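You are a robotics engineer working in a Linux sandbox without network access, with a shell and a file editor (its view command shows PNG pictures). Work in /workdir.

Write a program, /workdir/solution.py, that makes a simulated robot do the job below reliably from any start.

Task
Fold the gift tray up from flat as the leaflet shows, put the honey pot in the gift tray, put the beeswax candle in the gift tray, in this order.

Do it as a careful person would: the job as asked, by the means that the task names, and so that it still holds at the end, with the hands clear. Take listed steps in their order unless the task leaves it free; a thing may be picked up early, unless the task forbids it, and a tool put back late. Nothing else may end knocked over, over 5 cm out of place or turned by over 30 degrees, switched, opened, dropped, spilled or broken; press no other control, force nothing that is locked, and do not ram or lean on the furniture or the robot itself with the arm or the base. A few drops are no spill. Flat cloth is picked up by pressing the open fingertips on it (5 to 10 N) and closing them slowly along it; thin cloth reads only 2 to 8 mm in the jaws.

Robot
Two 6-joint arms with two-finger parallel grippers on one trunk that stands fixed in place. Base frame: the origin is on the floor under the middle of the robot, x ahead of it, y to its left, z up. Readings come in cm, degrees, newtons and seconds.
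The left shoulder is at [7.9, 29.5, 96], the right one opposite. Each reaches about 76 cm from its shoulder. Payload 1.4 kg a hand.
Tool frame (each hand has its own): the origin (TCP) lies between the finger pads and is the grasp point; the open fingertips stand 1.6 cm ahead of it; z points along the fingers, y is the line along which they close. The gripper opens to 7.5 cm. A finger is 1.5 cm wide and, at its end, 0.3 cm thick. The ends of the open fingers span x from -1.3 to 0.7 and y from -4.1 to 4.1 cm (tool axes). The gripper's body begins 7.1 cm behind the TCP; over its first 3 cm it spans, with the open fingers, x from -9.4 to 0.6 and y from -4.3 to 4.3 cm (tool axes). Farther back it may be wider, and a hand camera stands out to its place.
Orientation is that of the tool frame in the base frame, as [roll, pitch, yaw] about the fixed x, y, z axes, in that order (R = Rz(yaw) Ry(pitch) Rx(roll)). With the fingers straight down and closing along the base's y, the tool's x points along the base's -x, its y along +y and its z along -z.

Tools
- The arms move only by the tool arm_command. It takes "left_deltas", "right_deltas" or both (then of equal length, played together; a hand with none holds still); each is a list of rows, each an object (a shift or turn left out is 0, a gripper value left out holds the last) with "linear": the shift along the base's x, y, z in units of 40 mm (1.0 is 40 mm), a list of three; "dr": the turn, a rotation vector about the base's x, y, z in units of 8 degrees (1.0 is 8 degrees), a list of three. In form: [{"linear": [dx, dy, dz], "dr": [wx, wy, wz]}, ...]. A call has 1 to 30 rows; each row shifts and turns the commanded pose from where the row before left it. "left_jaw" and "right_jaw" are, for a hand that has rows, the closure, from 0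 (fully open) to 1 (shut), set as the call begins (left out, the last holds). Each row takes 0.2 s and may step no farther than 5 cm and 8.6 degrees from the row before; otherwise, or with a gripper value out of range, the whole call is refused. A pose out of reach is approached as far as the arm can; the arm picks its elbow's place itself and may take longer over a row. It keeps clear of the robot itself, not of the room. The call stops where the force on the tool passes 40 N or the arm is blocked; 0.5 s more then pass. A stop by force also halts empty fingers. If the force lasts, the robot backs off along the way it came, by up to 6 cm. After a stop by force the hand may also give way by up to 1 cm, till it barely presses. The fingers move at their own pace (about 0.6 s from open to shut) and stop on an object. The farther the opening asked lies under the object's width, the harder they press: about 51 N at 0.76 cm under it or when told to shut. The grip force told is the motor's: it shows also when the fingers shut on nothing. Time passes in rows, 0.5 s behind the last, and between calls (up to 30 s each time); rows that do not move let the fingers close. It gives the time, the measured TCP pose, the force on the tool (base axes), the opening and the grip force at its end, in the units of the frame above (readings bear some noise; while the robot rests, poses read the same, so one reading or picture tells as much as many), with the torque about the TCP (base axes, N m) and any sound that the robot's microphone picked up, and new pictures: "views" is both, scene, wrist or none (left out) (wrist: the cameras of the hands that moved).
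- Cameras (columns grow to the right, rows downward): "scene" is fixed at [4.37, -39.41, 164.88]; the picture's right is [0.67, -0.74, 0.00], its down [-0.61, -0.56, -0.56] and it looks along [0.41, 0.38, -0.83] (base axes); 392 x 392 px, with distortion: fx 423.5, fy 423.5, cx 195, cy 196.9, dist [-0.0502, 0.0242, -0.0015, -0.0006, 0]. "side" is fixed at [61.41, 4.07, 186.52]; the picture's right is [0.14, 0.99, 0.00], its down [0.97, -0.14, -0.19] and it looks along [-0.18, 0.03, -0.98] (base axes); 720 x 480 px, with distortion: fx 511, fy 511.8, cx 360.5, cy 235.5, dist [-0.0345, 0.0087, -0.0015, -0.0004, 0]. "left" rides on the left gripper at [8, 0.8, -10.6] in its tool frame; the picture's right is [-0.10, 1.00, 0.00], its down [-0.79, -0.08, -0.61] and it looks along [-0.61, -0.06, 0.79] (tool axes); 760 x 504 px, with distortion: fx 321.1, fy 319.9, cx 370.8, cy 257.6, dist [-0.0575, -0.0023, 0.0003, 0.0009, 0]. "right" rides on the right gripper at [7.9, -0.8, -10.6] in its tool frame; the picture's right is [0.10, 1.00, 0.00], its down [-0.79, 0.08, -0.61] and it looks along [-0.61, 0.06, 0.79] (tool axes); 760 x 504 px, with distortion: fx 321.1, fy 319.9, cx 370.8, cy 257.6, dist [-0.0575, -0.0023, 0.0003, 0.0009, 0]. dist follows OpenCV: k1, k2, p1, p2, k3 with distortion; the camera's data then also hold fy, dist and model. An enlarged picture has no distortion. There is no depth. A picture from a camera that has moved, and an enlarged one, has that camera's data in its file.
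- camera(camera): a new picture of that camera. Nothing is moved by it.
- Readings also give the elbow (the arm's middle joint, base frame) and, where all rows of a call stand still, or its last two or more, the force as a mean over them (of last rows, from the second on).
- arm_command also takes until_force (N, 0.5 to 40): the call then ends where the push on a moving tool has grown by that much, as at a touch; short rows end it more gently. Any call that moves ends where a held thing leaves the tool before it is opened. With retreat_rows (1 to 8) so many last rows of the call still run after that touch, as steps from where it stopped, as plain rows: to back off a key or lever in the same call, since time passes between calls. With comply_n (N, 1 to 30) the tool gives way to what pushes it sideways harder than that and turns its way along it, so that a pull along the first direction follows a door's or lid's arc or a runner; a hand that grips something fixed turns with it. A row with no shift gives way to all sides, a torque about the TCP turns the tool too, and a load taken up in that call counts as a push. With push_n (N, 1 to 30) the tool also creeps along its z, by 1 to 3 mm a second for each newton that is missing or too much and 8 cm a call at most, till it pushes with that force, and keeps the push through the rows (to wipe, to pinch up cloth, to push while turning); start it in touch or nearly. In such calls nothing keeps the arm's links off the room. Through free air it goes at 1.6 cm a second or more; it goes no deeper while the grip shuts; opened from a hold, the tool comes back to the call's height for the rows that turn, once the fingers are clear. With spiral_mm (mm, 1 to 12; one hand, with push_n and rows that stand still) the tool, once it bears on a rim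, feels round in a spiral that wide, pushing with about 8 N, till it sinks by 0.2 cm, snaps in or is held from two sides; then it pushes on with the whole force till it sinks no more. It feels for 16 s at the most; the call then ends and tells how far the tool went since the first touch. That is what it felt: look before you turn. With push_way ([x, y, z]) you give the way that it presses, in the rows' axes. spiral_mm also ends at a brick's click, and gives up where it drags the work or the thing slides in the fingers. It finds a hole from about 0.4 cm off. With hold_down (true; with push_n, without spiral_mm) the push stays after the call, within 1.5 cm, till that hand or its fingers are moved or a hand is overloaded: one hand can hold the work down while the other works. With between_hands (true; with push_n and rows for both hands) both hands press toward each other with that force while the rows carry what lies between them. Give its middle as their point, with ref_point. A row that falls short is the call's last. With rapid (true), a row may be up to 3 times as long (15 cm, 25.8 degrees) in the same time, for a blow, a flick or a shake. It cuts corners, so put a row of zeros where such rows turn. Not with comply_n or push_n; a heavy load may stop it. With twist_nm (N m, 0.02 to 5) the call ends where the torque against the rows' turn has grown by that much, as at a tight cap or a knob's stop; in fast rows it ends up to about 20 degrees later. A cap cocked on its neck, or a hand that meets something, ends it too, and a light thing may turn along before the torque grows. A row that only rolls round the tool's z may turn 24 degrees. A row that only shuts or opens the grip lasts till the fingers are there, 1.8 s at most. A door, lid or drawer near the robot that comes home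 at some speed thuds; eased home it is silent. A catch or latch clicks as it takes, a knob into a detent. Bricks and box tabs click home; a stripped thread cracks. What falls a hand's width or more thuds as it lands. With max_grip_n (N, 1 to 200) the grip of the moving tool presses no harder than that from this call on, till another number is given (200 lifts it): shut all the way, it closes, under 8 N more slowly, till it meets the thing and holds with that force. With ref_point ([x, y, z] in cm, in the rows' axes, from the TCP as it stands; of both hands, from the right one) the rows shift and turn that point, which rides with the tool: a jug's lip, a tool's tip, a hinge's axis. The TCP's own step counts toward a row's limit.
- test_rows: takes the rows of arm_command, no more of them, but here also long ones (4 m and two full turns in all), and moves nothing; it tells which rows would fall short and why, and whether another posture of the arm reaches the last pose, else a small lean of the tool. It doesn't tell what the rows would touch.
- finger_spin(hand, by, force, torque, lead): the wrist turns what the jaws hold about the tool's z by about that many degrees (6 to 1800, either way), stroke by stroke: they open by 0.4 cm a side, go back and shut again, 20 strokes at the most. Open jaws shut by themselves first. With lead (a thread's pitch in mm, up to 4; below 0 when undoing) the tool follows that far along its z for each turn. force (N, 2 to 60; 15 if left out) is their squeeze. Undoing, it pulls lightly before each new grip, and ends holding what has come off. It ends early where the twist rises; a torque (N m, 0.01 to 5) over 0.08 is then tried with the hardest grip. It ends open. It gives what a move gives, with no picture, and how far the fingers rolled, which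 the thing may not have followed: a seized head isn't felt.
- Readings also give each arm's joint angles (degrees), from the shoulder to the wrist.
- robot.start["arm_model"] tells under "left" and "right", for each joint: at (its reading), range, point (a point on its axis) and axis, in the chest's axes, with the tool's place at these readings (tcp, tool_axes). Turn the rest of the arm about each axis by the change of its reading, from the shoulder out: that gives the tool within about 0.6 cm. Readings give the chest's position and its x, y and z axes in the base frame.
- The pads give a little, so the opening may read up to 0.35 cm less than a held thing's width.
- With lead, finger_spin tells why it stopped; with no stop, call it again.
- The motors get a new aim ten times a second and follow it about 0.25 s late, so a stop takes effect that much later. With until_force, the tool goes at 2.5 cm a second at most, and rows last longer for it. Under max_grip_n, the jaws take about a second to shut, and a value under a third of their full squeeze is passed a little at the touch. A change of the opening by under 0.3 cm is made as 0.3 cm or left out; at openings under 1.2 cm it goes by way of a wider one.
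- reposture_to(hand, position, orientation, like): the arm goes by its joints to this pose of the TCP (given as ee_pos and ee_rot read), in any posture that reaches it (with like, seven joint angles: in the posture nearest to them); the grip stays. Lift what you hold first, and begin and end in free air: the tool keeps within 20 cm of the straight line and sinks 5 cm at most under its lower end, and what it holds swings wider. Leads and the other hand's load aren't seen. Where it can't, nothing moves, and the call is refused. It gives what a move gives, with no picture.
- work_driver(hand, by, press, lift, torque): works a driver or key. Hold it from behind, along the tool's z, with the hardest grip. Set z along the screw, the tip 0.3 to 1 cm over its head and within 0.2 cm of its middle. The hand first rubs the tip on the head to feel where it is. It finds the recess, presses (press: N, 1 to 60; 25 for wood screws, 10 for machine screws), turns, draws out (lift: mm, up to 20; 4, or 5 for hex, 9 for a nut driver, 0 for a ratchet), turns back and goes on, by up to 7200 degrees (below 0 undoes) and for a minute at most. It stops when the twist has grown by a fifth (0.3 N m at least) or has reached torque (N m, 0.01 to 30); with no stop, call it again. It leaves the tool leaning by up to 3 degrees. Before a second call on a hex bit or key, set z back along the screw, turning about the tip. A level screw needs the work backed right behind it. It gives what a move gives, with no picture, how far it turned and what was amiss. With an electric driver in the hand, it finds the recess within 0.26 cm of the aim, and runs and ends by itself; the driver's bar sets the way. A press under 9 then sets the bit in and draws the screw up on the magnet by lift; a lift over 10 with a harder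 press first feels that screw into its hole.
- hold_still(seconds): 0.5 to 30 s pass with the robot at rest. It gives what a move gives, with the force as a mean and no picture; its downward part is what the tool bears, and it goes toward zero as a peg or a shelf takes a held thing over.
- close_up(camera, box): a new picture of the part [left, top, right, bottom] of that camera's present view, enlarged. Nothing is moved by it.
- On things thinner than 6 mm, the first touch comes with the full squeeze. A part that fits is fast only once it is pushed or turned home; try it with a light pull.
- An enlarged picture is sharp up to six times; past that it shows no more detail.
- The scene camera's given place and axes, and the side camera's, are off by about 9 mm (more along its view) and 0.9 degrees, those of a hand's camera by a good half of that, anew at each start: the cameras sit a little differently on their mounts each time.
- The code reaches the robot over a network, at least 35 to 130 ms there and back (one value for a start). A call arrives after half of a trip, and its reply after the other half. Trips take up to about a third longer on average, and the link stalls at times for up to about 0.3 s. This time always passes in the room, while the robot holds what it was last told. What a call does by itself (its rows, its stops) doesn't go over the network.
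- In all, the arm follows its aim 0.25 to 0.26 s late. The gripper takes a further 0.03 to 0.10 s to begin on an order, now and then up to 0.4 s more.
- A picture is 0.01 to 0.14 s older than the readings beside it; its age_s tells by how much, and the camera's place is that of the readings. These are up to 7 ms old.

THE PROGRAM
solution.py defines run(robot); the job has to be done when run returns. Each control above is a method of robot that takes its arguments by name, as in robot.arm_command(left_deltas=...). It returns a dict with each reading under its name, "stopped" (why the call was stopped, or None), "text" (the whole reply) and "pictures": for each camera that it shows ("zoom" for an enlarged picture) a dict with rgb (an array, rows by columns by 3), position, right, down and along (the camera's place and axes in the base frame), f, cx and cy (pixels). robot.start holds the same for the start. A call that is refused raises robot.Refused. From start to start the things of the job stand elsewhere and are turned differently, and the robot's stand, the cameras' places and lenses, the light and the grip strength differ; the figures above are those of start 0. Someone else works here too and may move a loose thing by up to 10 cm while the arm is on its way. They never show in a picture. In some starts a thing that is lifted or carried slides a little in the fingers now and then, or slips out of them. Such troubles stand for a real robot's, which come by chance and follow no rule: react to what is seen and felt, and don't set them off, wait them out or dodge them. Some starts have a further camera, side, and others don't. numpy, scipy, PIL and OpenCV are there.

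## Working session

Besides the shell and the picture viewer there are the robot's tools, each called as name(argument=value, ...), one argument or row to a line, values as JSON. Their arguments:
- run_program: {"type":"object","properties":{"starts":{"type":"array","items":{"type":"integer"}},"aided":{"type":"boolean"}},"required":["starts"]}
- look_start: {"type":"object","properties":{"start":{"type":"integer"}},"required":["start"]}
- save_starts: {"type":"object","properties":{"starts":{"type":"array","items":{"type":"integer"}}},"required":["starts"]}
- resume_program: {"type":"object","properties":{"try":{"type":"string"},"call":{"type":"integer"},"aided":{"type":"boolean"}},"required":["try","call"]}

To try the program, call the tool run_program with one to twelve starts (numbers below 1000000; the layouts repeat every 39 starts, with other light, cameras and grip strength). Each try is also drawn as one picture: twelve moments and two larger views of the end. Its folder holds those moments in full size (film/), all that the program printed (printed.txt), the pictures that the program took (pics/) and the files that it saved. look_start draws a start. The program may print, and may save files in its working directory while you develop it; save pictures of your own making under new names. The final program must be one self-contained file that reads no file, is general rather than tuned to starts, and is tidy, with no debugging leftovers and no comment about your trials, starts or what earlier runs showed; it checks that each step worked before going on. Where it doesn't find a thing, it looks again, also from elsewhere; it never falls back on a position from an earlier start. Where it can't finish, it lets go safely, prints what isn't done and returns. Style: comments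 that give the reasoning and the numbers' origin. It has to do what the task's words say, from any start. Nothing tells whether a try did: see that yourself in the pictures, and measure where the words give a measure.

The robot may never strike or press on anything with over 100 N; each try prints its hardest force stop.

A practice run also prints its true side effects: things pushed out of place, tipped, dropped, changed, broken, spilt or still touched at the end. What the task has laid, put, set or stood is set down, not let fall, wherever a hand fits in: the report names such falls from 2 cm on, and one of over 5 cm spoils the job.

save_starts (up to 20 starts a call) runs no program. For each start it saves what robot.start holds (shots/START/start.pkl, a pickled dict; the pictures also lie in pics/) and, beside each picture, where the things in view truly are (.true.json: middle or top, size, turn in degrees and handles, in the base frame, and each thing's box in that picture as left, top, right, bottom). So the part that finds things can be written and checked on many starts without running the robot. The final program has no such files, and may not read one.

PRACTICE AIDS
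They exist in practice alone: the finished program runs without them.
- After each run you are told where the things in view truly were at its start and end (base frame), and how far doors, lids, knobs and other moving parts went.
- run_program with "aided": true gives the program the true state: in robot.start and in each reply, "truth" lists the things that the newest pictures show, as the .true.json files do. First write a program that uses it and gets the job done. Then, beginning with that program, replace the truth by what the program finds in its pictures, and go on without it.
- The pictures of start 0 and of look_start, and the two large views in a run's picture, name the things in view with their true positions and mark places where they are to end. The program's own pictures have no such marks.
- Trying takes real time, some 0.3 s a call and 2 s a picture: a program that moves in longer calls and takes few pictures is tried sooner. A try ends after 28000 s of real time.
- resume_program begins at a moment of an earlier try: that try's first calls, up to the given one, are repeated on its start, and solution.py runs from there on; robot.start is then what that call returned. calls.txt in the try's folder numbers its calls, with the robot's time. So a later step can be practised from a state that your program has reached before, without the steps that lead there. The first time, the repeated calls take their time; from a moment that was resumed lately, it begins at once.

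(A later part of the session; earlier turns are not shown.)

run_program(
  starts=[6,28,34,7,8,9,10,12],
  aided=true,
)

```text
start 6: the program ran to its end; ended at 84 s after 46 calls; force stops 0; side effects: none; picture: runs/048_start6/film.png
truly, at the start (base frame, cm): gift tray middle [47.1, 6.5, 74.1], turned 60.0 degrees; honey pot middle [59.0, 44.1, 77.2], turned -70.0 degrees; gift tray inside top [46.7, 6.7, 74.3], turned 60.0 degrees; beeswax candle middle [60.8, -13.1, 76.7], turned -94.0 degrees; gift tray left inner wall middle [38.3, -8.6, 74.1], turned to -0.0 degrees (shut 90.0, open 0.0)
truly, at the end (base frame, cm): gift tray middle [45.0, 2.4, 74.1], turned 50.0 degrees; honey pot middle [46.8, 5.2, 77.5], turned -80.0 degrees; gift tray inside top [44.7, 2.7, 74.3], turned 50.0 degrees; beeswax candle middle [43.4, -2.2, 77.0], turned -74.0 degrees; gift tray right back ear middle [45.9, 16.0, 74.2], turned to 0.0 degrees (shut 90.0, open 0.0); gift tray left front ear middle [44.1, -11.2, 74.2], turned to 0.1 degrees (shut 90.0, open 0.0); gift tray right outer wall middle [52.5, 11.1, 74.2], turned to 0.1 degrees (shut 90.0, open 0.0); gift tray right wall top middle [54.4, 13.4, 74.2], turned to 0.0 degrees (shut 90.0, open 0.0); gift tray left outer wall middle [37.5, -6.4, 74.2], turned to 0.1 degrees (shut 90.0, open 0.0); gift tray back wall middle [38.7, 7.8, 74.2], turned to 0.1 degrees (shut 90.0, open 0.0); gift tray left wall top middle [35.6, -8.6, 74.2], turned to 0.0 degrees (shut 90.0, open 0.0); gift tray right inner wall middle [56.3, 15.6, 74.2], turned to -0.0 degrees (shut 90.0, open 0.0); gift tray left inner wall middle [33.7, -10.9, 74.2], turned to -0.0 degrees (shut 90.0, open 0.0); gift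 tray front wall middle [51.3, -3.0, 74.2], turned to 0.0 degrees (shut 90.0, open 0.0); gift tray right front ear middle [58.3, 5.4, 74.2], turned to 0.1 degrees (shut 90.0, open 0.0); gift tray left back ear middle [31.7, -0.6, 74.2], turned to 0.1 degrees (shut 90.0, open 0.0)
truly, parts that move: gift tray left inner wall turns from 90 (shut) to 0 (open) degrees: -0 at the start, -0 to -0 on the way, -0 at the end; gift tray right back ear turns from 90 (shut) to 0 (open) degrees: -0 at the start, -0 to -0 on the way, 0 at the end; gift tray back wall turns from 90 (shut) to 0 (open) degrees: -0 at the start, -0 to 0.1 on the way, 0.1 at the end; gift tray right wall top turns from 90 (shut) to 0 (open) degrees: -0 at the start, -0 to -0 on the way, 0 at the end; gift tray right outer wall turns from 90 (shut) to 0 (open) degrees: 0 at the start, 0 to 0.1 on the way, 0.1 at the end; gift tray right inner wall turns from 90 (shut) to 0 (open) degrees: -0 at the start, -0 to -0 on the way, -0 at the end; gift tray left wall top turns from 90 (shut) to 0 (open) degrees: -0 at the start, -0 to -0 on the way, 0 at the end; gift tray left front ear turns from 90 (shut) to 0 (open) degrees: -0 at the start, -0 to 0.1 on the way, 0.1 at the end
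finished after 3 steps

start 28: the program ran to its end; ended at 44 s after 44 calls; force stops 0; side effects: none; picture: runs/048_start28/film.png
truly, at the start (base frame, cm): gift tray middle [49.1, 13.7, 74.1], turned -140.0 degrees; honey pot middle [59.0, 43.9, 77.2], turned -73.0 degrees; gift tray inside top [49.4, 13.4, 74.3], turned -140.0 degrees; beeswax candle middle [54.0, -13.3, 76.7], turned -117.0 degrees
truly, at the end (base frame, cm): gift tray middle [49.1, 13.7, 74.1], turned -140.0 degrees; honey pot middle [59.0, 43.9, 77.2], turned -73.0 degrees; gift tray inside top [49.4, 13.4, 74.3], turned -140.0 degrees; beeswax candle middle [54.0, -13.3, 76.7], turned -117.0 degrees; gift tray left front ear middle [52.3, 27.0, 74.1], turned to -0.0 degrees (shut 90.0, open 0.0); gift tray right back ear middle [46.0, 0.4, 74.1], turned to -0.0 degrees (shut 90.0, open 0.0); gift tray front wall middle [43.8, 20.0, 74.1], turned to -0.0 degrees (shut 90.0, open 0.0); gift tray left outer wall middle [58.0, 21.0, 74.1], turned to 0.0 degrees (shut 90.0, open 0.0); gift tray right outer wall middle [40.3, 6.3, 74.1], turned to 0.0 degrees (shut 90.0, open 0.0); gift tray right wall top middle [38.0, 4.4, 74.1], turned to -0.0 degrees (shut 90.0, open 0.0); gift tray back wall middle [54.5, 7.3, 74.1], turned to -0.0 degrees (shut 90.0, open 0.0); gift tray left wall top middle [60.3, 22.9, 74.1], turned to -0.0 degrees (shut 90.0, open 0.0); gift tray right inner wall middle [35.8, 2.5, 74.1], turned to -0.0 degrees (shut 90.0, open 0.0); gift tray left inner wall middle [62.5, 24.8, 74.1], turned to -0.0 degrees (shut 90.0, open 0.0); gift tray right front ear middle [35.5, 12.9, 74.1], turned to -0.0 degrees (shut 90.0, open 0.0);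 gift tray left back ear middle [62.8, 14.4, 74.1], turned to 0.0 degrees (shut 90.0, open 0.0)
truly, parts that move: gift tray front wall turns from 90 (shut) to 0 (open) degrees: -0 at the start, -0 to -0 on the way, -0 at the end; gift tray right front ear turns from 90 (shut) to 0 (open) degrees: -0 at the start, -0 to -0 on the way, -0 at the end; gift tray left front ear turns from 90 (shut) to 0 (open) degrees: -0 at the start, -0 to -0 on the way, -0 at the end; gift tray right outer wall turns from 90 (shut) to 0 (open) degrees: 0 at the start, 0 to 0 on the way, 0 at the end; gift tray left outer wall turns from 90 (shut) to 0 (open) degrees: 0 at the start, 0 to 0 on the way, 0 at the end; gift tray right wall top turns from 90 (shut) to 0 (open) degrees: -0 at the start, -0 to -0 on the way, -0 at the end; gift tray left wall top turns from 90 (shut) to 0 (open) degrees: -0 at the start, -0 to -0 on the way, -0 at the end; gift tray right inner wall turns from 90 (shut) to 0 (open) degrees: -0 at the start, -0 to -0 on the way, -0 at the end
put_in: no posture was found to put the honey pot in the tray
put_in: no posture was found to put the honey pot in the tray
put_in: no posture was found to put the honey pot in the tray
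put_in: no posture was found to put the honey pot in the tray
put_in: no posture was found to put the honey pot in the tray
put_in: no posture was found to put the honey pot in the tray
GAVE UP in step 6 put_in did not succeed

start 34: the program ran to its end; ended at 82 s after 46 calls; force stops 0; side effects: none; picture: runs/048_start34/film.png
truly, at the start (base frame, cm): gift tray middle [44.2, 13.0, 74.1], turned -106.0 degrees; honey pot middle [54.0, 37.6, 77.2], turned -121.0 degrees; gift tray inside top [44.6, 12.9, 74.3], turned -106.0 degrees; beeswax candle middle [59.3, -21.9, 76.7], turned -63.0 degrees; gift tray left front ear middle [39.5, 25.8, 74.1], turned to -0.0 degrees (shut 90.0, open 0.0); gift tray left inner wall middle [49.1, 29.7, 74.1], turned to -0.0 degrees (shut 90.0, open 0.0); gift tray left wall top middle [48.3, 26.9, 74.1], turned to -0.0 degrees (shut 90.0, open 0.0); gift tray left outer wall middle [47.5, 24.0, 74.1], turned to 0.0 degrees (shut 90.0, open 0.0)
truly, at the end (base frame, cm): gift tray middle [41.2, 5.6, 74.1], turned -107.0 degrees; honey pot middle [41.5, 9.5, 77.5], turned -122.0 degrees; gift tray inside top [41.6, 5.5, 74.3], turned -107.0 degrees; beeswax candle middle [40.5, 1.1, 77.0], turned 17.0 degrees; gift tray right wall top middle [36.9, -8.2, 74.2], turned to 0.0 degrees (shut 90.0, open 0.0); gift tray right inner wall middle [36.0, -11.0, 74.2], turned to 0.0 degrees (shut 90.0, open 0.0); gift tray left front ear middle [36.6, 18.5, 74.2], turned to 0.0 degrees (shut 90.0, open 0.0); gift tray right outer wall middle [37.8, -5.4, 74.2], turned to 0.1 degrees (shut 90.0, open 0.0); gift tray right back ear middle [45.8, -7.3, 74.2], turned to 0.6 degrees (shut 90.0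, open 0.0); gift tray left wall top middle [45.5, 19.5, 74.2], turned to -0.0 degrees (shut 90.0, open 0.0); gift tray left outer wall middle [44.6, 16.6, 74.2], turned to 0.0 degrees (shut 90.0, open 0.0); gift tray left inner wall middle [46.4, 22.3, 74.2], turned to -0.0 degrees (shut 90.0, open 0.0); gift tray right front ear middle [30.1, -2.4, 74.2], turned to 0.0 degrees (shut 90.0, open 0.0); gift tray left back ear middle [52.3, 13.7, 74.2], turned to 0.0 degrees (shut 90.0, open 0.0); gift tray front wall middle [33.3, 8.1, 74.2], turned to 0.0 degrees (shut 90.0, open 0.0); gift tray back wall middle [49.1, 3.2, 74.2], turned to 0.0 degrees (shut 90.0, open 0.0)
truly, parts that move: gift tray left front ear turns from 90 (shut) to 0 (open) degrees: -0 at the start, -0 to -0 on the way, 0 at the end; gift tray left inner wall turns from 90 (shut) to 0 (open) degrees: -0 at the start, -0 to -0 on the way, -0 at the end; gift tray left wall top turns from 90 (shut) to 0 (open) degrees: -0 at the start, -0 to -0 on the way, -0 at the end; gift tray left outer wall turns from 90 (shut) to 0 (open) degrees: 0 at the start, 0 to 0 on the way, 0 at the end; gift tray front wall turns from 90 (shut) to 0 (open) degrees: -0 at the start, -0 to -0 on the way, 0 at the end; gift tray left back ear turns from 90 (shut) to 0 (open) degrees: 0 at the start, 0 to 0 on the way, 0 at the end; gift tray back wall turns from 90 (shut) to 0 (open) degrees: -0 at the start, -0 to -0 on the way, 0 at the end; gift tray right front ear turns from 90 (shut) to 0 (open) degrees: -0 at the start, -0 to -0 on the way, 0 at the end
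finished after 3 steps

start 7: the program ran to its end; ended at 83 s after 46 calls; force stops 0; side effects: none; picture: runs/048_start7/film.png
truly, at the start (base frame, cm): gift tray middle [43.1, 14.0, 74.1], turned -80.0 degrees; honey pot middle [50.8, 44.1, 77.2], turned -120.0 degrees; gift tray inside top [43.5, 14.0, 74.3], turned -80.0 degrees; beeswax candle middle [45.0, -20.2, 76.7], turned -82.0 degrees; gift tray left front ear middle [33.1, 23.3, 74.1], turned to -0.0 degrees (shut 90.0, open 0.0); gift tray left outer wall middle [41.1, 25.3, 74.1], turned to 0.0 degrees (shut 90.0, open 0.0); gift tray left wall top middle [40.5, 28.2, 74.1], turned to -0.0 degrees (shut 90.0, open 0.0); gift tray left inner wall middle [40.0, 31.1, 74.1], turned to -0.0 degrees (shut 90.0, open 0.0); gift tray front wall middle [35.0, 12.5, 74.1], turned to -0.0 degrees (shut 90.0, open 0.0); gift tray left back ear middle [49.2, 26.2, 74.1], turned to 0.0 degrees (shut 90.0, open 0.0); gift tray back wall middle [51.3, 15.5, 74.1], turned to -0.0 degrees (shut 90.0, open 0.0); gift tray right front ear middle [37.1, 1.7, 74.1], turned to -0.0 degrees (shut 90.0, open 0.0); gift tray right outer wall middle [45.2, 2.6, 74.1], turned to 0.0 degrees (shut 90.0, open 0.0); gift tray right wall top middle [45.7, -0.3, 74.1], turned to -0.0 degrees (shut 90.0, open 0.0); gift tray right back ear middle [53.1, 4.6, 74.1], turned to -0.0 degrees (shut 90.0, open 0.0); gift tray right inner wall middle [46.3, -3.2, 74.1], turned to -0.0 degrees (shut 90.0, open 0.0)
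truly, at the end (base frame, cm): gift tray middle [43.1, 14.0, 74.1], turned -80.0 degrees; honey pot middle [41.2, 17.4, 77.5], turned -120.0 degrees; gift tray inside top [43.5, 14.0, 74.3], turned -80.0 degrees; beeswax candle middle [43.7, 10.0, 77.0], turned -25.0 degrees; gift tray right wall top middle [45.7, -0.3, 74.2], turned to -0.0 degrees (shut 90.0, open 0.0); gift tray right outer wall middle [45.2, 2.6, 74.2], turned to 0.0 degrees (shut 90.0, open 0.0); gift tray right inner wall middle [46.3, -3.2, 74.2], turned to -0.0 degrees (shut 90.0, open 0.0); gift tray left wall top middle [40.5, 28.2, 74.2], turned to -0.0 degrees (shut 90.0, open 0.0); gift tray right front ear middle [37.1, 1.7, 74.2], turned to 0.0 degrees (shut 90.0, open 0.0); gift tray left inner wall middle [40.0, 31.1, 74.2], turned to -0.0 degrees (shut 90.0, open 0.0); gift tray left outer wall middle [41.1, 25.3, 74.2], turned to 0.0 degrees (shut 90.0, open 0.0); gift tray left back ear middle [49.2, 26.2, 74.2], turned to 0.0 degrees (shut 90.0, open 0.0); gift tray left front ear middle [33.1, 23.3, 74.2], turned to 0.0 degrees (shut 90.0, open 0.0); gift tray right back ear middle [53.2, 4.6, 74.2], turned to 0.0 degrees (shut 90.0, open 0.0); gift tray front wall middle [35.0, 12.5, 74.2], turned to 0.0 degrees (shut 90.0, open 0.0); gift tray back wall middle [51.3, 15.5, 74.2], turned to 0.0 degrees (shut 90.0, open 0.0)
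truly, parts that move: gift tray left front ear turns from 90 (shut) to 0 (open) degrees: -0 at the start, -0 to -0 on the way, 0 at the end; gift tray left outer wall turns from 90 (shut) to 0 (open) degrees: 0 at the start, 0 to 0 on the way, 0 at the end; gift tray left wall top turns from 90 (shut) to 0 (open) degrees: -0 at the start, -0 to -0 on the way, -0 at the end; gift tray left inner wall turns from 90 (shut) to 0 (open) degrees: -0 at the start, -0 to -0 on the way, -0 at the end; gift tray front wall turns from 90 (shut) to 0 (open) degrees: -0 at the start, -0 to -0 on the way, 0 at the end; gift tray left back ear turns from 90 (shut) to 0 (open) degrees: 0 at the start, 0 to 0 on the way, 0 at the end; gift tray back wall turns from 90 (shut) to 0 (open) degrees: -0 at the start, -0 to -0 on the way, 0 at the end; gift tray right front ear turns from 90 (shut) to 0 (open) degrees: -0 at the start, -0 to -0 on the way, 0 at the end
finished after 3 steps

start 8: the program ran to its end; ended at 92 s after 53 calls; force stops 0; side effects: none; picture: runs/048_start8/film.png
truly, at the start (base frame, cm): gift tray middle [45.4, 0.6, 74.1], turned 37.0 degrees; honey pot middle [51.9, 38.1, 77.2], turned -100.0 degrees; gift tray inside top [45.2, 0.9, 74.3], turned 37.0 degrees; beeswax candle middle [50.6, -24.9, 76.7], turned -96.0 degrees; gift tray back wall middle [40.4, 7.2, 74.1], turned to -0.0 degrees (shut 90.0, open 0.0); gift tray left back ear middle [31.7, 0.4, 74.1], turned to 0.0 degrees (shut 90.0, open 0.0); gift tray right back ear middle [49.2, 13.8, 74.1], turned to -0.0 degrees (shut 90.0, open 0.0); gift tray left outer wall middle [36.3, -6.4, 74.1], turned to 0.0 degrees (shut 90.0, open 0.0); gift tray left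 wall top middle [33.9, -8.2, 74.1], turned to -0.0 degrees (shut 90.0, open 0.0); gift tray left inner wall middle [31.6, -10.0, 74.1], turned to -0.0 degrees (shut 90.0, open 0.0); gift tray right outer wall middle [54.6, 7.6, 74.1], turned to 0.0 degrees (shut 90.0, open 0.0); gift tray right wall top middle [56.9, 9.4, 74.1], turned to -0.0 degrees (shut 90.0, open 0.0); gift tray front wall middle [50.5, -6.0, 74.1], turned to -0.0 degrees (shut 90.0, open 0.0); gift tray left front ear middle [41.7, -12.5, 74.1], turned to -0.0 degrees (shut 90.0, open 0.0); gift tray right inner wall middle [59.3, 11.2, 74.1], turned to -0.0 degrees (shut 90.0, open 0.0); gift tray right front ear middle [59.1, 0.8, 74.1], turned to -0.0 degrees (shut 90.0, open 0.0)
truly, at the end (base frame, cm): gift tray middle [45.4, 0.6, 74.1], turned 37.0 degrees; honey pot middle [47.5, 3.5, 77.5], turned -99.0 degrees; gift tray inside top [45.2, 0.9, 74.3], turned 37.0 degrees; beeswax candle middle [42.0, -2.3, 77.0], turned -48.0 degrees; gift tray left front ear middle [41.7, -12.5, 74.2], turned to 0.0 degrees (shut 90.0, open 0.0); gift tray right back ear middle [49.2, 13.8, 74.2], turned to 0.0 degrees (shut 90.0, open 0.0); gift tray back wall middle [40.4, 7.2, 74.2], turned to 0.0 degrees (shut 90.0, open 0.0); gift tray front wall middle [50.5, -6.0, 74.2], turned to 0.0 degrees (shut 90.0, open 0.0); gift tray left outer wall middle [36.3, -6.4, 74.2], turned to 0.0 degrees (shut 90.0, open 0.0); gift tray left wall top middle [33.9, -8.2, 74.2], turned to -0.0 degrees (shut 90.0, open 0.0); gift tray right outer wall middle [54.6, 7.6, 74.2], turned to 0.1 degrees (shut 90.0, open 0.0); gift tray left inner wall middle [31.6, -10.0, 74.2], turned to -0.0 degrees (shut 90.0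, open 0.0); gift tray right wall top middle [56.9, 9.4, 74.2], turned to -0.0 degrees (shut 90.0, open 0.0); gift tray right inner wall middle [59.3, 11.2, 74.2], turned to -0.0 degrees (shut 90.0, open 0.0); gift tray left back ear middle [31.7, 0.5, 74.2], turned to 0.0 degrees (shut 90.0, open 0.0); gift tray right front ear middle [59.1, 0.8, 74.2], turned to 0.1 degrees (shut 90.0, open 0.0)
truly, parts that move: gift tray back wall turns from 90 (shut) to 0 (open) degrees: -0 at the start, -0 to -0 on the way, 0 at the end; gift tray left back ear turns from 90 (shut) to 0 (open) degrees: 0 at the start, 0 to 0 on the way, 0 at the end; gift tray right back ear turns from 90 (shut) to 0 (open) degrees: -0 at the start, -0 to -0 on the way, 0 at the end; gift tray left outer wall turns from 90 (shut) to 0 (open) degrees: 0 at the start, 0 to 0.1 on the way, 0 at the end; gift tray left wall top turns from 90 (shut) to 0 (open) degrees: -0 at the start, -0 to -0 on the way, -0 at the end; gift tray left inner wall turns from 90 (shut) to 0 (open) degrees: -0 at the start, -0 to -0 on the way, -0 at the end; gift tray right outer wall turns from 90 (shut) to 0 (open) degrees: 0 at the start, 0 to 0.1 on the way, 0.1 at the end; gift tray right wall top turns from 90 (shut) to 0 (open) degrees: -0 at the start, -0 to -0 on the way, -0 at the end
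finished after 4 steps

start 9: the program ran to its end; ended at 86 s after 46 calls; force stops 0; side effects: none; picture: runs/048_start9/film.png
truly, at the start (base frame, cm): gift tray middle [38.3, 8.9, 74.1], turned 55.0 degrees; honey pot middle [50.1, 38.0, 77.2], turned -75.0 degrees; gift tray inside top [38.0, 9.1, 74.3], turned 55.0 degrees; beeswax candle middle [46.3, -30.1, 76.7], turned -108.0 degrees; gift tray back wall middle [31.5, 13.7, 74.1], turned to -0.0 degrees (shut 90.0, open 0.0); gift tray right back ear middle [37.9, 22.6, 74.1], turned to -0.0 degrees (shut 90.0, open 0.0); gift tray left back ear middle [25.3, 4.6, 74.1], turned to 0.0 degrees (shut 90.0, open 0.0); gift tray right outer wall middle [44.9, 18.3, 74.1], turned to 0.0 degrees (shut 90.0, open 0.0); gift tray left outer wall middle [31.7, -0.5, 74.1], turned to 0.0 degrees (shut 90.0, open 0.0); gift tray right wall top middle [46.6, 20.8, 74.1], turned to -0.0 degrees (shut 90.0, open 0.0); gift tray left wall top middle [30.0, -3.0, 74.1], turned to -0.0 degrees (shut 90.0, open 0.0); gift tray front wall middle [45.1, 4.2, 74.1], turned to -0.0 degrees (shut 90.0, open 0.0); gift tray right inner wall middle [48.3, 23.2, 74.1], turned to -0.0 degrees (shut 90.0, open 0.0); gift tray left inner wall middle [28.4, -5.4, 74.1], turned to -0.0 degrees (shut 90.0, open 0.0); gift tray right front ear middle [51.3, 13.2, 74.1], turned to -0.0 degrees (shut 90.0, open 0.0); gift tray left front ear middle [38.7, -4.8, 74.1], turned to -0.0 degrees (shut 90.0, open 0.0)
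truly, at the end (base frame, cm): gift tray middle [38.3, 8.9, 74.1], turned 55.0 degrees; honey pot middle [39.4, 12.3, 77.5], turned -75.0 degrees; gift tray inside top [38.0, 9.1, 74.3], turned 55.0 degrees; beeswax candle middle [36.1, 5.5, 77.0], turned -47.0 degrees; gift tray right back ear middle [37.9, 22.6, 74.2], turned to 0.0 degrees (shut 90.0, open 0.0); gift tray left front ear middle [38.8, -4.8, 74.2], turned to 0.0 degrees (shut 90.0, open 0.0); gift tray left wall top middle [30.0, -3.0, 74.2], turned to -0.0 degrees (shut 90.0, open 0.0); gift tray left outer wall middle [31.7, -0.5, 74.2], turned to 0.1 degrees (shut 90.0, open 0.0); gift tray left inner wall middle [28.4, -5.4, 74.2], turned to -0.0 degrees (shut 90.0, open 0.0); gift tray right outer wall middle [44.9, 18.3, 74.2], turned to 0.1 degrees (shut 90.0, open 0.0); gift tray right wall top middle [46.6, 20.8, 74.2], turned to -0.0 degrees (shut 90.0, open 0.0); gift tray right inner wall middle [48.3, 23.2, 74.2], turned to -0.0 degrees (shut 90.0, open 0.0); gift tray back wall middle [31.5, 13.7, 74.2], turned to 0.1 degrees (shut 90.0, open 0.0); gift tray front wall middle [45.1, 4.2, 74.2], turned to 0.1 degrees (shut 90.0, open 0.0); gift tray left back ear middle [25.3, 4.6, 74.2], turned to 0.1 degrees (shut 90.0, open 0.0); gift tray right front ear middle [51.3, 13.2, 74.2], turned to 0.1 degrees (shut 90.0, open 0.0)
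truly, parts that move: gift tray back wall turns from 90 (shut) to 0 (open) degrees: -0 at the start, -0 to 0.1 on the way, 0.1 at the end; gift tray right back ear turns from 90 (shut) to 0 (open) degrees: -0 at the start, -0 to -0 on the way, 0 at the end; gift tray left back ear turns from 90 (shut) to 0 (open) degrees: 0 at the start, 0 to 0.1 on the way, 0.1 at the end; gift tray right outer wall turns from 90 (shut) to 0 (open) degrees: 0 at the start, 0 to 0.1 on the way, 0.1 at the end; gift tray left outer wall turns from 90 (shut) to 0 (open) degrees: 0 at the start, 0 to 0.1 on the way, 0.1 at the end; gift tray right wall top turns from 90 (shut) to 0 (open) degrees: -0 at the start, -0 to -0 on the way, -0 at the end; gift tray left wall top turns from 90 (shut) to 0 (open) degrees: -0 at the start, -0 to -0 on the way, -0 at the end; gift tray front wall turns from 90 (shut) to 0 (open) degrees: -0 at the start, -0 to 0.1 on the way, 0.1 at the end
finished after 3 steps

start 10: the program ran to its end; ended at 83 s after 46 calls; force stops 0; side effects: none; picture: runs/048_start10/film.png
truly, at the start (base frame, cm): gift tray middle [46.9, 0.9, 74.1], turned -9.0 degrees; honey pot middle [54.8, 30.6, 77.2], turned -79.0 degrees; gift tray inside top [47.0, 1.3, 74.3], turned -9.0 degrees; beeswax candle middle [48.9, -35.0, 76.7], turned -116.0 degrees; gift tray left back ear middle [37.3, 10.6, 74.1], turned to 0.0 degrees (shut 90.0, open 0.0)
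truly, at the end (base frame, cm): gift tray middle [46.9, 0.9, 74.1], turned -9.0 degrees; honey pot middle [49.7, 0.3, 77.5], turned -80.0 degrees; gift tray inside top [47.0, 1.3, 74.3], turned -9.0 degrees; beeswax candle middle [42.8, 1.3, 77.0], turned -116.0 degrees; gift tray front wall middle [45.6, -7.4, 74.2], turned to 0.0 degrees (shut 90.0, open 0.0); gift tray back wall middle [48.2, 9.1, 74.2], turned to 0.0 degrees (shut 90.0, open 0.0); gift tray left back ear middle [37.3, 10.6, 74.2], turned to 0.0 degrees (shut 90.0, open 0.0); gift tray right front ear middle [56.5, -8.9, 74.2], turned to 0.1 degrees (shut 90.0, open 0.0); gift tray left front ear middle [34.8, -5.5, 74.2], turned to 0.0 degrees (shut 90.0, open 0.0); gift tray right back ear middle [59.0, 7.2, 74.2], turned to 0.0 degrees (shut 90.0, open 0.0); gift tray left outer wall middle [35.6, 2.6, 74.2], turned to 0.0 degrees (shut 90.0, open 0.0); gift tray right outer wall middle [58.3, -0.9, 74.2], turned to 0.1 degrees (shut 90.0, open 0.0); gift tray left wall top middle [32.6, 3.1, 74.2], turned to -0.0 degrees (shut 90.0, open 0.0); gift tray right wall top middle [61.2, -1.4, 74.2], turned to -0.0 degrees (shut 90.0, open 0.0); gift tray left inner wall middle [29.7, 3.6, 74.2], turned to -0.0 degrees (shut 90.0, open 0.0); gift tray right inner wall middle [64.1, -1.8, 74.2], turned to -0.0 degrees (shut 90.0, open 0.0)
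truly, parts that move: gift tray left back ear turns from 90 (shut) to 0 (open) degrees: 0 at the start, 0 to 0 on the way, 0 at the end; gift tray back wall turns from 90 (shut) to 0 (open) degrees: -0 at the start, -0 to -0 on the way, 0 at the end; gift tray front wall turns from 90 (shut) to 0 (open) degrees: -0 at the start, -0 to -0 on the way, 0 at the end; gift tray left front ear turns from 90 (shut) to 0 (open) degrees: -0 at the start, -0 to -0 on the way, 0 at the end; gift tray left wall top turns from 90 (shut) to 0 (open) degrees: -0 at the start, -0 to -0 on the way, -0 at the end; gift tray left outer wall turns from 90 (shut) to 0 (open) degrees: -0 at the start, -0 to -0 on the way, 0 at the end; gift tray left inner wall turns from 90 (shut) to 0 (open) degrees: -0 at the start, -0 to -0 on the way, -0 at the end; gift tray right front ear turns from 90 (shut) to 0 (open) degrees: -0 at the start, -0 to 0.1 on the way, 0.1 at the end
finished after 3 steps

start 12: the program ran to its end; ended at 79 s after 46 calls; force stops 0; side effects: none; picture: runs/048_start12/film.png
truly, at the start (base frame, cm): gift tray middle [38.8, 0.2, 74.1], turned -81.0 degrees; honey pot middle [48.6, 30.6, 77.2], turned -97.0 degrees; gift tray inside top [39.2, 0.3, 74.3], turned -81.0 degrees; beeswax candle middle [55.8, -29.2, 76.7], turned -59.0 degrees; gift tray left inner wall middle [36.1, 17.4, 74.1], turned to -0.0 degrees (shut 90.0, open 0.0); gift tray left wall top middle [36.6, 14.5, 74.1], turned to -0.0 degrees (shut 90.0, open 0.0); gift tray right inner wall middle [41.4, -17.0, 74.1], turned to -0.0 degrees (shut 90.0, open 0.0); gift tray right front ear middle [32.4, -11.8, 74.1], turned to -0.0 degrees (shut 90.0, open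 0.0); gift tray left outer wall middle [37.0, 11.6, 74.1], turned to 0.0 degrees (shut 90.0, open 0.0); gift tray left front ear middle [29.0, 9.8, 74.1], turned to -0.0 degrees (shut 90.0, open 0.0); gift tray right wall top middle [41.0, -14.1, 74.1], turned to -0.0 degrees (shut 90.0, open 0.0)
truly, at the end (base frame, cm): gift tray middle [38.8, 0.2, 74.1], turned -81.0 degrees; honey pot middle [38.1, 4.1, 77.5], turned -97.0 degrees; gift tray inside top [39.2, 0.3, 74.3], turned -81.0 degrees; beeswax candle middle [38.8, -3.0, 77.0], turned -120.0 degrees; gift tray left wall top middle [36.6, 14.5, 74.2], turned to -0.0 degrees (shut 90.0, open 0.0); gift tray right wall top middle [41.0, -14.1, 74.2], turned to -0.0 degrees (shut 90.0, open 0.0); gift tray left inner wall middle [36.1, 17.4, 74.2], turned to -0.0 degrees (shut 90.0, open 0.0); gift tray right outer wall middle [40.5, -11.1, 74.2], turned to 0.0 degrees (shut 90.0, open 0.0); gift tray right inner wall middle [41.4, -17.0, 74.2], turned to -0.0 degrees (shut 90.0, open 0.0); gift tray left outer wall middle [37.0, 11.6, 74.2], turned to 0.0 degrees (shut 90.0, open 0.0); gift tray right front ear middle [32.4, -11.8, 74.2], turned to 0.0 degrees (shut 90.0, open 0.0); gift tray left back ear middle [45.2, 12.3, 74.2], turned to 0.0 degrees (shut 90.0, open 0.0); gift tray left front ear middle [29.0, 9.8, 74.2], turned to 0.0 degrees (shut 90.0, open 0.0); gift tray right back ear middle [48.5, -9.4, 74.2], turned to 0.0 degrees (shut 90.0, open 0.0); gift tray front wall middle [30.5, -1.0, 74.2], turned to 0.0 degrees (shut 90.0, open 0.0); gift tray back wall middle [47.0, 1.5, 74.2], turned to 0.0 degrees (shut 90.0, open 0.0)
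truly, parts that move: gift tray left inner wall turns from 90 (shut) to 0 (open) degrees: -0 at the start, -0 to -0 on the way, -0 at the end; gift tray left wall top turns from 90 (shut) to 0 (open) degrees: -0 at the start, -0 to -0 on the way, -0 at the end; gift tray right inner wall turns from 90 (shut) to 0 (open) degrees: -0 at the start, -0 to -0 on the way, -0 at the end; gift tray right front ear turns from 90 (shut) to 0 (open) degrees: -0 at the start, -0 to -0 on the way, 0 at the end; gift tray left outer wall turns from 90 (shut) to 0 (open) degrees: 0 at the start, 0 to 0 on the way, 0 at the end; gift tray left front ear turns from 90 (shut) to 0 (open) degrees: -0 at the start, -0 to -0 on the way, 0 at the end; gift tray right wall top turns from 90 (shut) to 0 (open) degrees: -0 at the start, -0 to -0 on the way, -0 at the end; gift tray right outer wall turns from 90 (shut) to 0 (open) degrees: 0 at the start, 0 to 0 on the way, 0 at the end
finished after 3 steps
```

```bash
cd /workdir && for s in 6 34 8 28; do echo "## $s"; grep -E "put_in:|<<<|FAILED|!!|choose|test " runs/048_start$s/out.txt | cut -c1-150 | head -$([ $s = 28 ] && echo 5 || echo 16); done; grep -h "<<<" runs/048_start*/out.txt | awk 'NR%1==0' | cut -c1-90 | head -0; grep -c "BAD" runs/048_start*/out.txt; grep -h "notice" runs/048_start{7,9,10,12}/out.txt | cut -c1-110 | awk 'NR%5<3'
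```

```text
## 6
<<< (46.7,6.9,0.0) y60.1 W-1/0 E1/0/1/0 O0/1/1/0/0/0 | T (47.1,6.5,0.0) y60.0 edge 32.4
   choose put the honey pot in the tray 77 best 3.3 took 3.3 [] l cam-180 tilt24 way-0 r cam165 tilt21 way57
18 t24 put_in:1590 l 58.3,45.4,3.7 off -0.3,0.1,0.0 1° gap 7.52
19 t26 put_in:1591 l 58.9,45.4,2.4 off -0.2,0.2,0.3 0° gap 7.52
20 t29 put_in:1592 l 58.9,45.4,2.4 off -0.1,-0.0,0.4 0° gap 5.16 20N
21 t30 put_in:1594 l 58.9,45.4,4.2 off -0.8,-0.3,-1.1 2° gap 5.16 20N
22 t35 put_in:1595 l 51.8,20.9,4.4 off -1.3,0.2,-1.4 3° gap 5.16 19N
24 t42 put_in:1600 l 48.4,4.4,4.7 off -0.7,0.3,-0.5 2° gap 5.16 19N
25 t44 put_in:1603 l 48.4,4.4,2.4 off -0.7,0.3,0.8 1° gap 5.16 19N
26 t46 put_in:1607 l 48.4,4.4,2.4 off -0.2,0.0,-0.2 0° gap 6.76
27 t48 put_in:1608 l 48.4,4.4,11.0 off -0.1,0.0,-0.7 1° gap 6.76
<<< (45.8,1.6,0.0) y55.3 W-1/1 E1/0/1/-1 O0/1/1/0/0/0 | T (46.0,1.4,0.0) y55.0 edge 32.4
   choose put the beeswax candle in the tray 55 best 2.6 took 2.6 [] r cam-140 tilt24 way40 l cam-165 tilt20 way-52
34 t58 put_in:1590 r 60.6,-12.9,2.1 off -0.1,-0.2,0.1 0° gap 7.52
35 t60 put_in:1591 r 61.2,-12.7,0.8 off -0.0,-0.2,0.4 0° gap 7.52
36 t62 put_in:1592 r 61.2,-12.7,0.8 off 0.3,-0.0,0.5 0° gap 4.44 18N
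## 34
<<< (44.3,12.9,0.0) y73.5 E1/0/1/0 O0/1/1/1/0/0 | T (44.2,13.0,0.0) y74.0 edge 33.0
   choose put the honey pot in the tray 308 best 3.4 took 3.4 [] l cam-180 tilt12 way-0 r cam167 tilt32 way86
18 t23 put_in:1590 l 54.4,37.7,3.8 off -0.5,0.1,0.0 1° gap 7.5
19 t25 put_in:1591 l 54.7,37.7,2.3 off -0.1,0.2,0.4 0° gap 7.5
20 t28 put_in:1592 l 54.7,37.7,2.3 off 0.2,0.1,0.4 1° gap 5.15 16N
21 t29 put_in:1594 l 54.7,37.7,4.1 off -0.6,-0.0,-0.9 2° gap 5.15 17N
22 t31 put_in:1595 l 49.6,26.1,4.3 off -0.8,0.4,-1.2 2° gap 5.15 16N
24 t38 put_in:1600 l 43.0,8.5,4.6 off -0.4,0.3,-0.4 1° gap 5.15 16N
25 t41 put_in:1603 l 43.0,8.5,2.3 off -0.5,0.3,0.7 1° gap 5.15 17N
26 t44 put_in:1607 l 43.0,8.5,2.3 off -0.4,0.3,0.8 1° gap 6.75
27 t46 put_in:1608 l 43.0,8.5,10.9 off -0.1,0.1,-0.5 0° gap 6.75
<<< (41.8,5.0,0.0) y74.7 W0/1 E2/-2/1/0 O0/1/1/2/-1/-1 | T (41.6,5.2,0.0) y75.0 edge 33.2
   choose put the beeswax candle in the tray 77 best 3.1 took 3.1 [] r cam-100 tilt24 way80 l cam-165 tilt19 way-50
34 t54 put_in:1590 r 59.6,-22.6,2.1 off -0.4,0.1,0.1 0° gap 7.5
35 t56 put_in:1591 r 60.2,-22.6,0.8 off -0.2,0.2,0.2 0° gap 7.5
36 t60 put_in:1592 r 60.2,-22.6,0.8 off 0.3,0.2,0.4 1° gap 4.45 16N
## 8
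<<< (45.9,0.4,0.0) y37.6 E1/0/1/0 O1/0/0/0/0/0 | T (45.4,0.6,0.0) y37.0 edge 28.2
   choose put the honey pot in the tray 352 best 3.3 took 3.3 [] l cam-180 tilt24 way-0 r cam165 tilt19 way41
18 t24 put_in:1590 l 52.4,38.4,3.7 off -0.5,0.0,-0.1 1° gap 7.5
19 t26 put_in:1591 l 53.0,38.4,2.4 off -0.2,0.2,0.0 1° gap 7.5
20 t29 put_in:1592 l 53.0,38.4,2.4 off 0.1,0.1,0.1 0° gap 5.13 16N
21 t30 put_in:1594 l 53.0,38.4,4.2 off -0.7,-0.1,-1.5 2° gap 5.13 16N
22 t34 put_in:1595 l 50.5,18.2,4.3 off -1.1,0.0,-0.7 2° gap 5.13 16N
25 t42 put_in:1600 l 49.0,2.6,4.7 off -0.8,0.4,-0.7 2° gap 5.13 16N
26 t44 put_in:1603 l 49.0,2.6,2.4 off -0.6,0.2,0.7 1° gap 5.13 16N
27 t46 put_in:1607 l 49.0,2.6,2.4 off -0.1,-0.1,0.2 0° gap 6.83
28 t48 put_in:1608 l 49.0,2.6,11.0 off -0.1,0.1,-0.7 1° gap 6.83
<<< (45.9,0.3,0.0) y37.4 W0/1 E2/0/1/-1 O1/0/0/0/0/0 | T (45.4,0.6,0.0) y37.0 edge 28.2
   choose put the beeswax candle in the tray 385 best 3.2 took 3.2 [] r cam-140 tilt24 way40 l cam-165 tilt20 way-53
<<< (45.9,0.2,-0.0) y37.2 W0/1 E1/1/1/-1 O1/0/0/0/0/0 | T (45.4,0.6,0.0) y37.0 edge 28.2
   choose put the beeswax candle in the tray 385 best 3.2 took 3.2 [] r cam-140 tilt24 way40 l cam-165 tilt20 way-53
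41 t66 put_in:1590 r 44.0,-28.0,2.1 off -0.6,0.3,-0.2 1° gap 7.5
## 28
<<< (50.1,14.1,0.0) y40.4 W0/2 E1/0/0/0 O0/0/1/0/0/0 | T (49.1,13.7,0.0) y40.0 edge 33.7
FAILED no posture was found to put the honey pot in the tray put_in:1583 begin_alone:1095 choose:1745 choose:956
<<< (50.2,14.0,0.0) y40.4 W0/2 E1/0/1/0 O0/0/1/-1/0/0 | T (49.1,13.7,0.0) y40.0 edge 33.7
FAILED no posture was found to put the honey pot in the tray put_in:1583 begin_alone:1095 choose:1745 choose:956
<<< (50.2,14.1,0.0) y40.4 W0/2 E1/0/1/0 O0/0/1/-1/0/0 | T (49.1,13.7,0.0) y40.0 edge 33.7
runs/048_start10/out.txt:0
runs/048_start12/out.txt:0
runs/048_start28/out.txt:0
runs/048_start34/out.txt:1
runs/048_start6/out.txt:1
runs/048_start7/out.txt:0
runs/048_start8/out.txt:0
runs/048_start9/out.txt:0
   notice h [50.5 44.7] T[50.8, 44.1, 77.2] b [ 44.6 -20.4] T[45.0, -20.2, 76.7] 0.0s
   notice h [50.6 45. ] T[50.8, 44.1, 77.2] b? [ 44.6 -20.4] T[45.0, -20.2, 76.7] 0.0s
   notice h? [42.05 17.69] T[41.2, 17.4, 77.5] b? [43.1  10.72] T[43.7, 10.0, 77.0] 0.0s
   notice h? [50.3 38.5] T[50.1, 38.0, 77.2] b [ 47.  -30.2] T[46.3, -30.1, 76.7] 0.0s
   notice h [50.8 38.7] T[50.1, 38.0, 77.2] b? [ 47.  -30.2] T[46.3, -30.1, 76.7] 0.0s
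   notice h? [40.77 12.2 ] T[39.4, 12.3, 77.5] b? [36.47  6.48] T[36.1, 5.5, 77.0] 0.0s
   notice h [53.8 31.6] T[54.8, 30.6, 77.2] b [ 49.5 -34.9] T[48.9, -35.0, 76.7] 0.0s
   notice h [53.9 32.1] T[54.8, 30.6, 77.2] b? [ 49.5 -34.9] T[48.9, -35.0, 76.7] 0.0s
   notice h? [50.16  0.77] T[49.7, 0.3, 77.5] b? [43.07  1.75] T[42.8, 1.3, 77.0] 0.0s
   notice h? [49.6 31.1] T[48.6, 30.6, 77.2] b? [ 57.6 -29.4] T[55.8, -29.2, 76.7] 0.0s
   notice h [49.7 31.4] T[48.6, 30.6, 77.2] b? [ 57.6 -29.4] T[55.8, -29.2, 76.7] 0.0s
   notice h? [39.45  3.85] T[38.1, 4.1, 77.5] b? [40.51 -3.35] T[38.8, -3.0, 77.0] 0.0s
```

```bash
cd /workdir && python3 - <<'E'
import cv2,numpy as np,glob
from PIL import Image
fs=['runs/047_start3/p498_left.png','runs/047_start3/p499_right.png']+[sorted(glob.glob(f'runs/048_start{s}/p0*_left.png'))[-1] for s in (7,9,10,12)]
rows=[]
for f in fs:
    im=np.array(Image.open(f).convert('RGB')); x=cv2.GaussianBlur(im.astype(np.float32),(0,0),1.0); r,g,b=cv2.split(x)
    red=(r-g)/(r+g+1); v=np.clip(red/0.3*255,0,255).astype(np.uint8)
    v=cv2.applyColorMap(v,cv2.COLORMAP_JET)[...,::-1]
    rows.append(np.vstack([im[:260,180:580],v[:260,180:580]]))
Image.fromarray(np.vstack([np.hstack(rows[:3]),np.hstack(rows[3:])])).save('v.png')
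E
```

```text
(no output)
```

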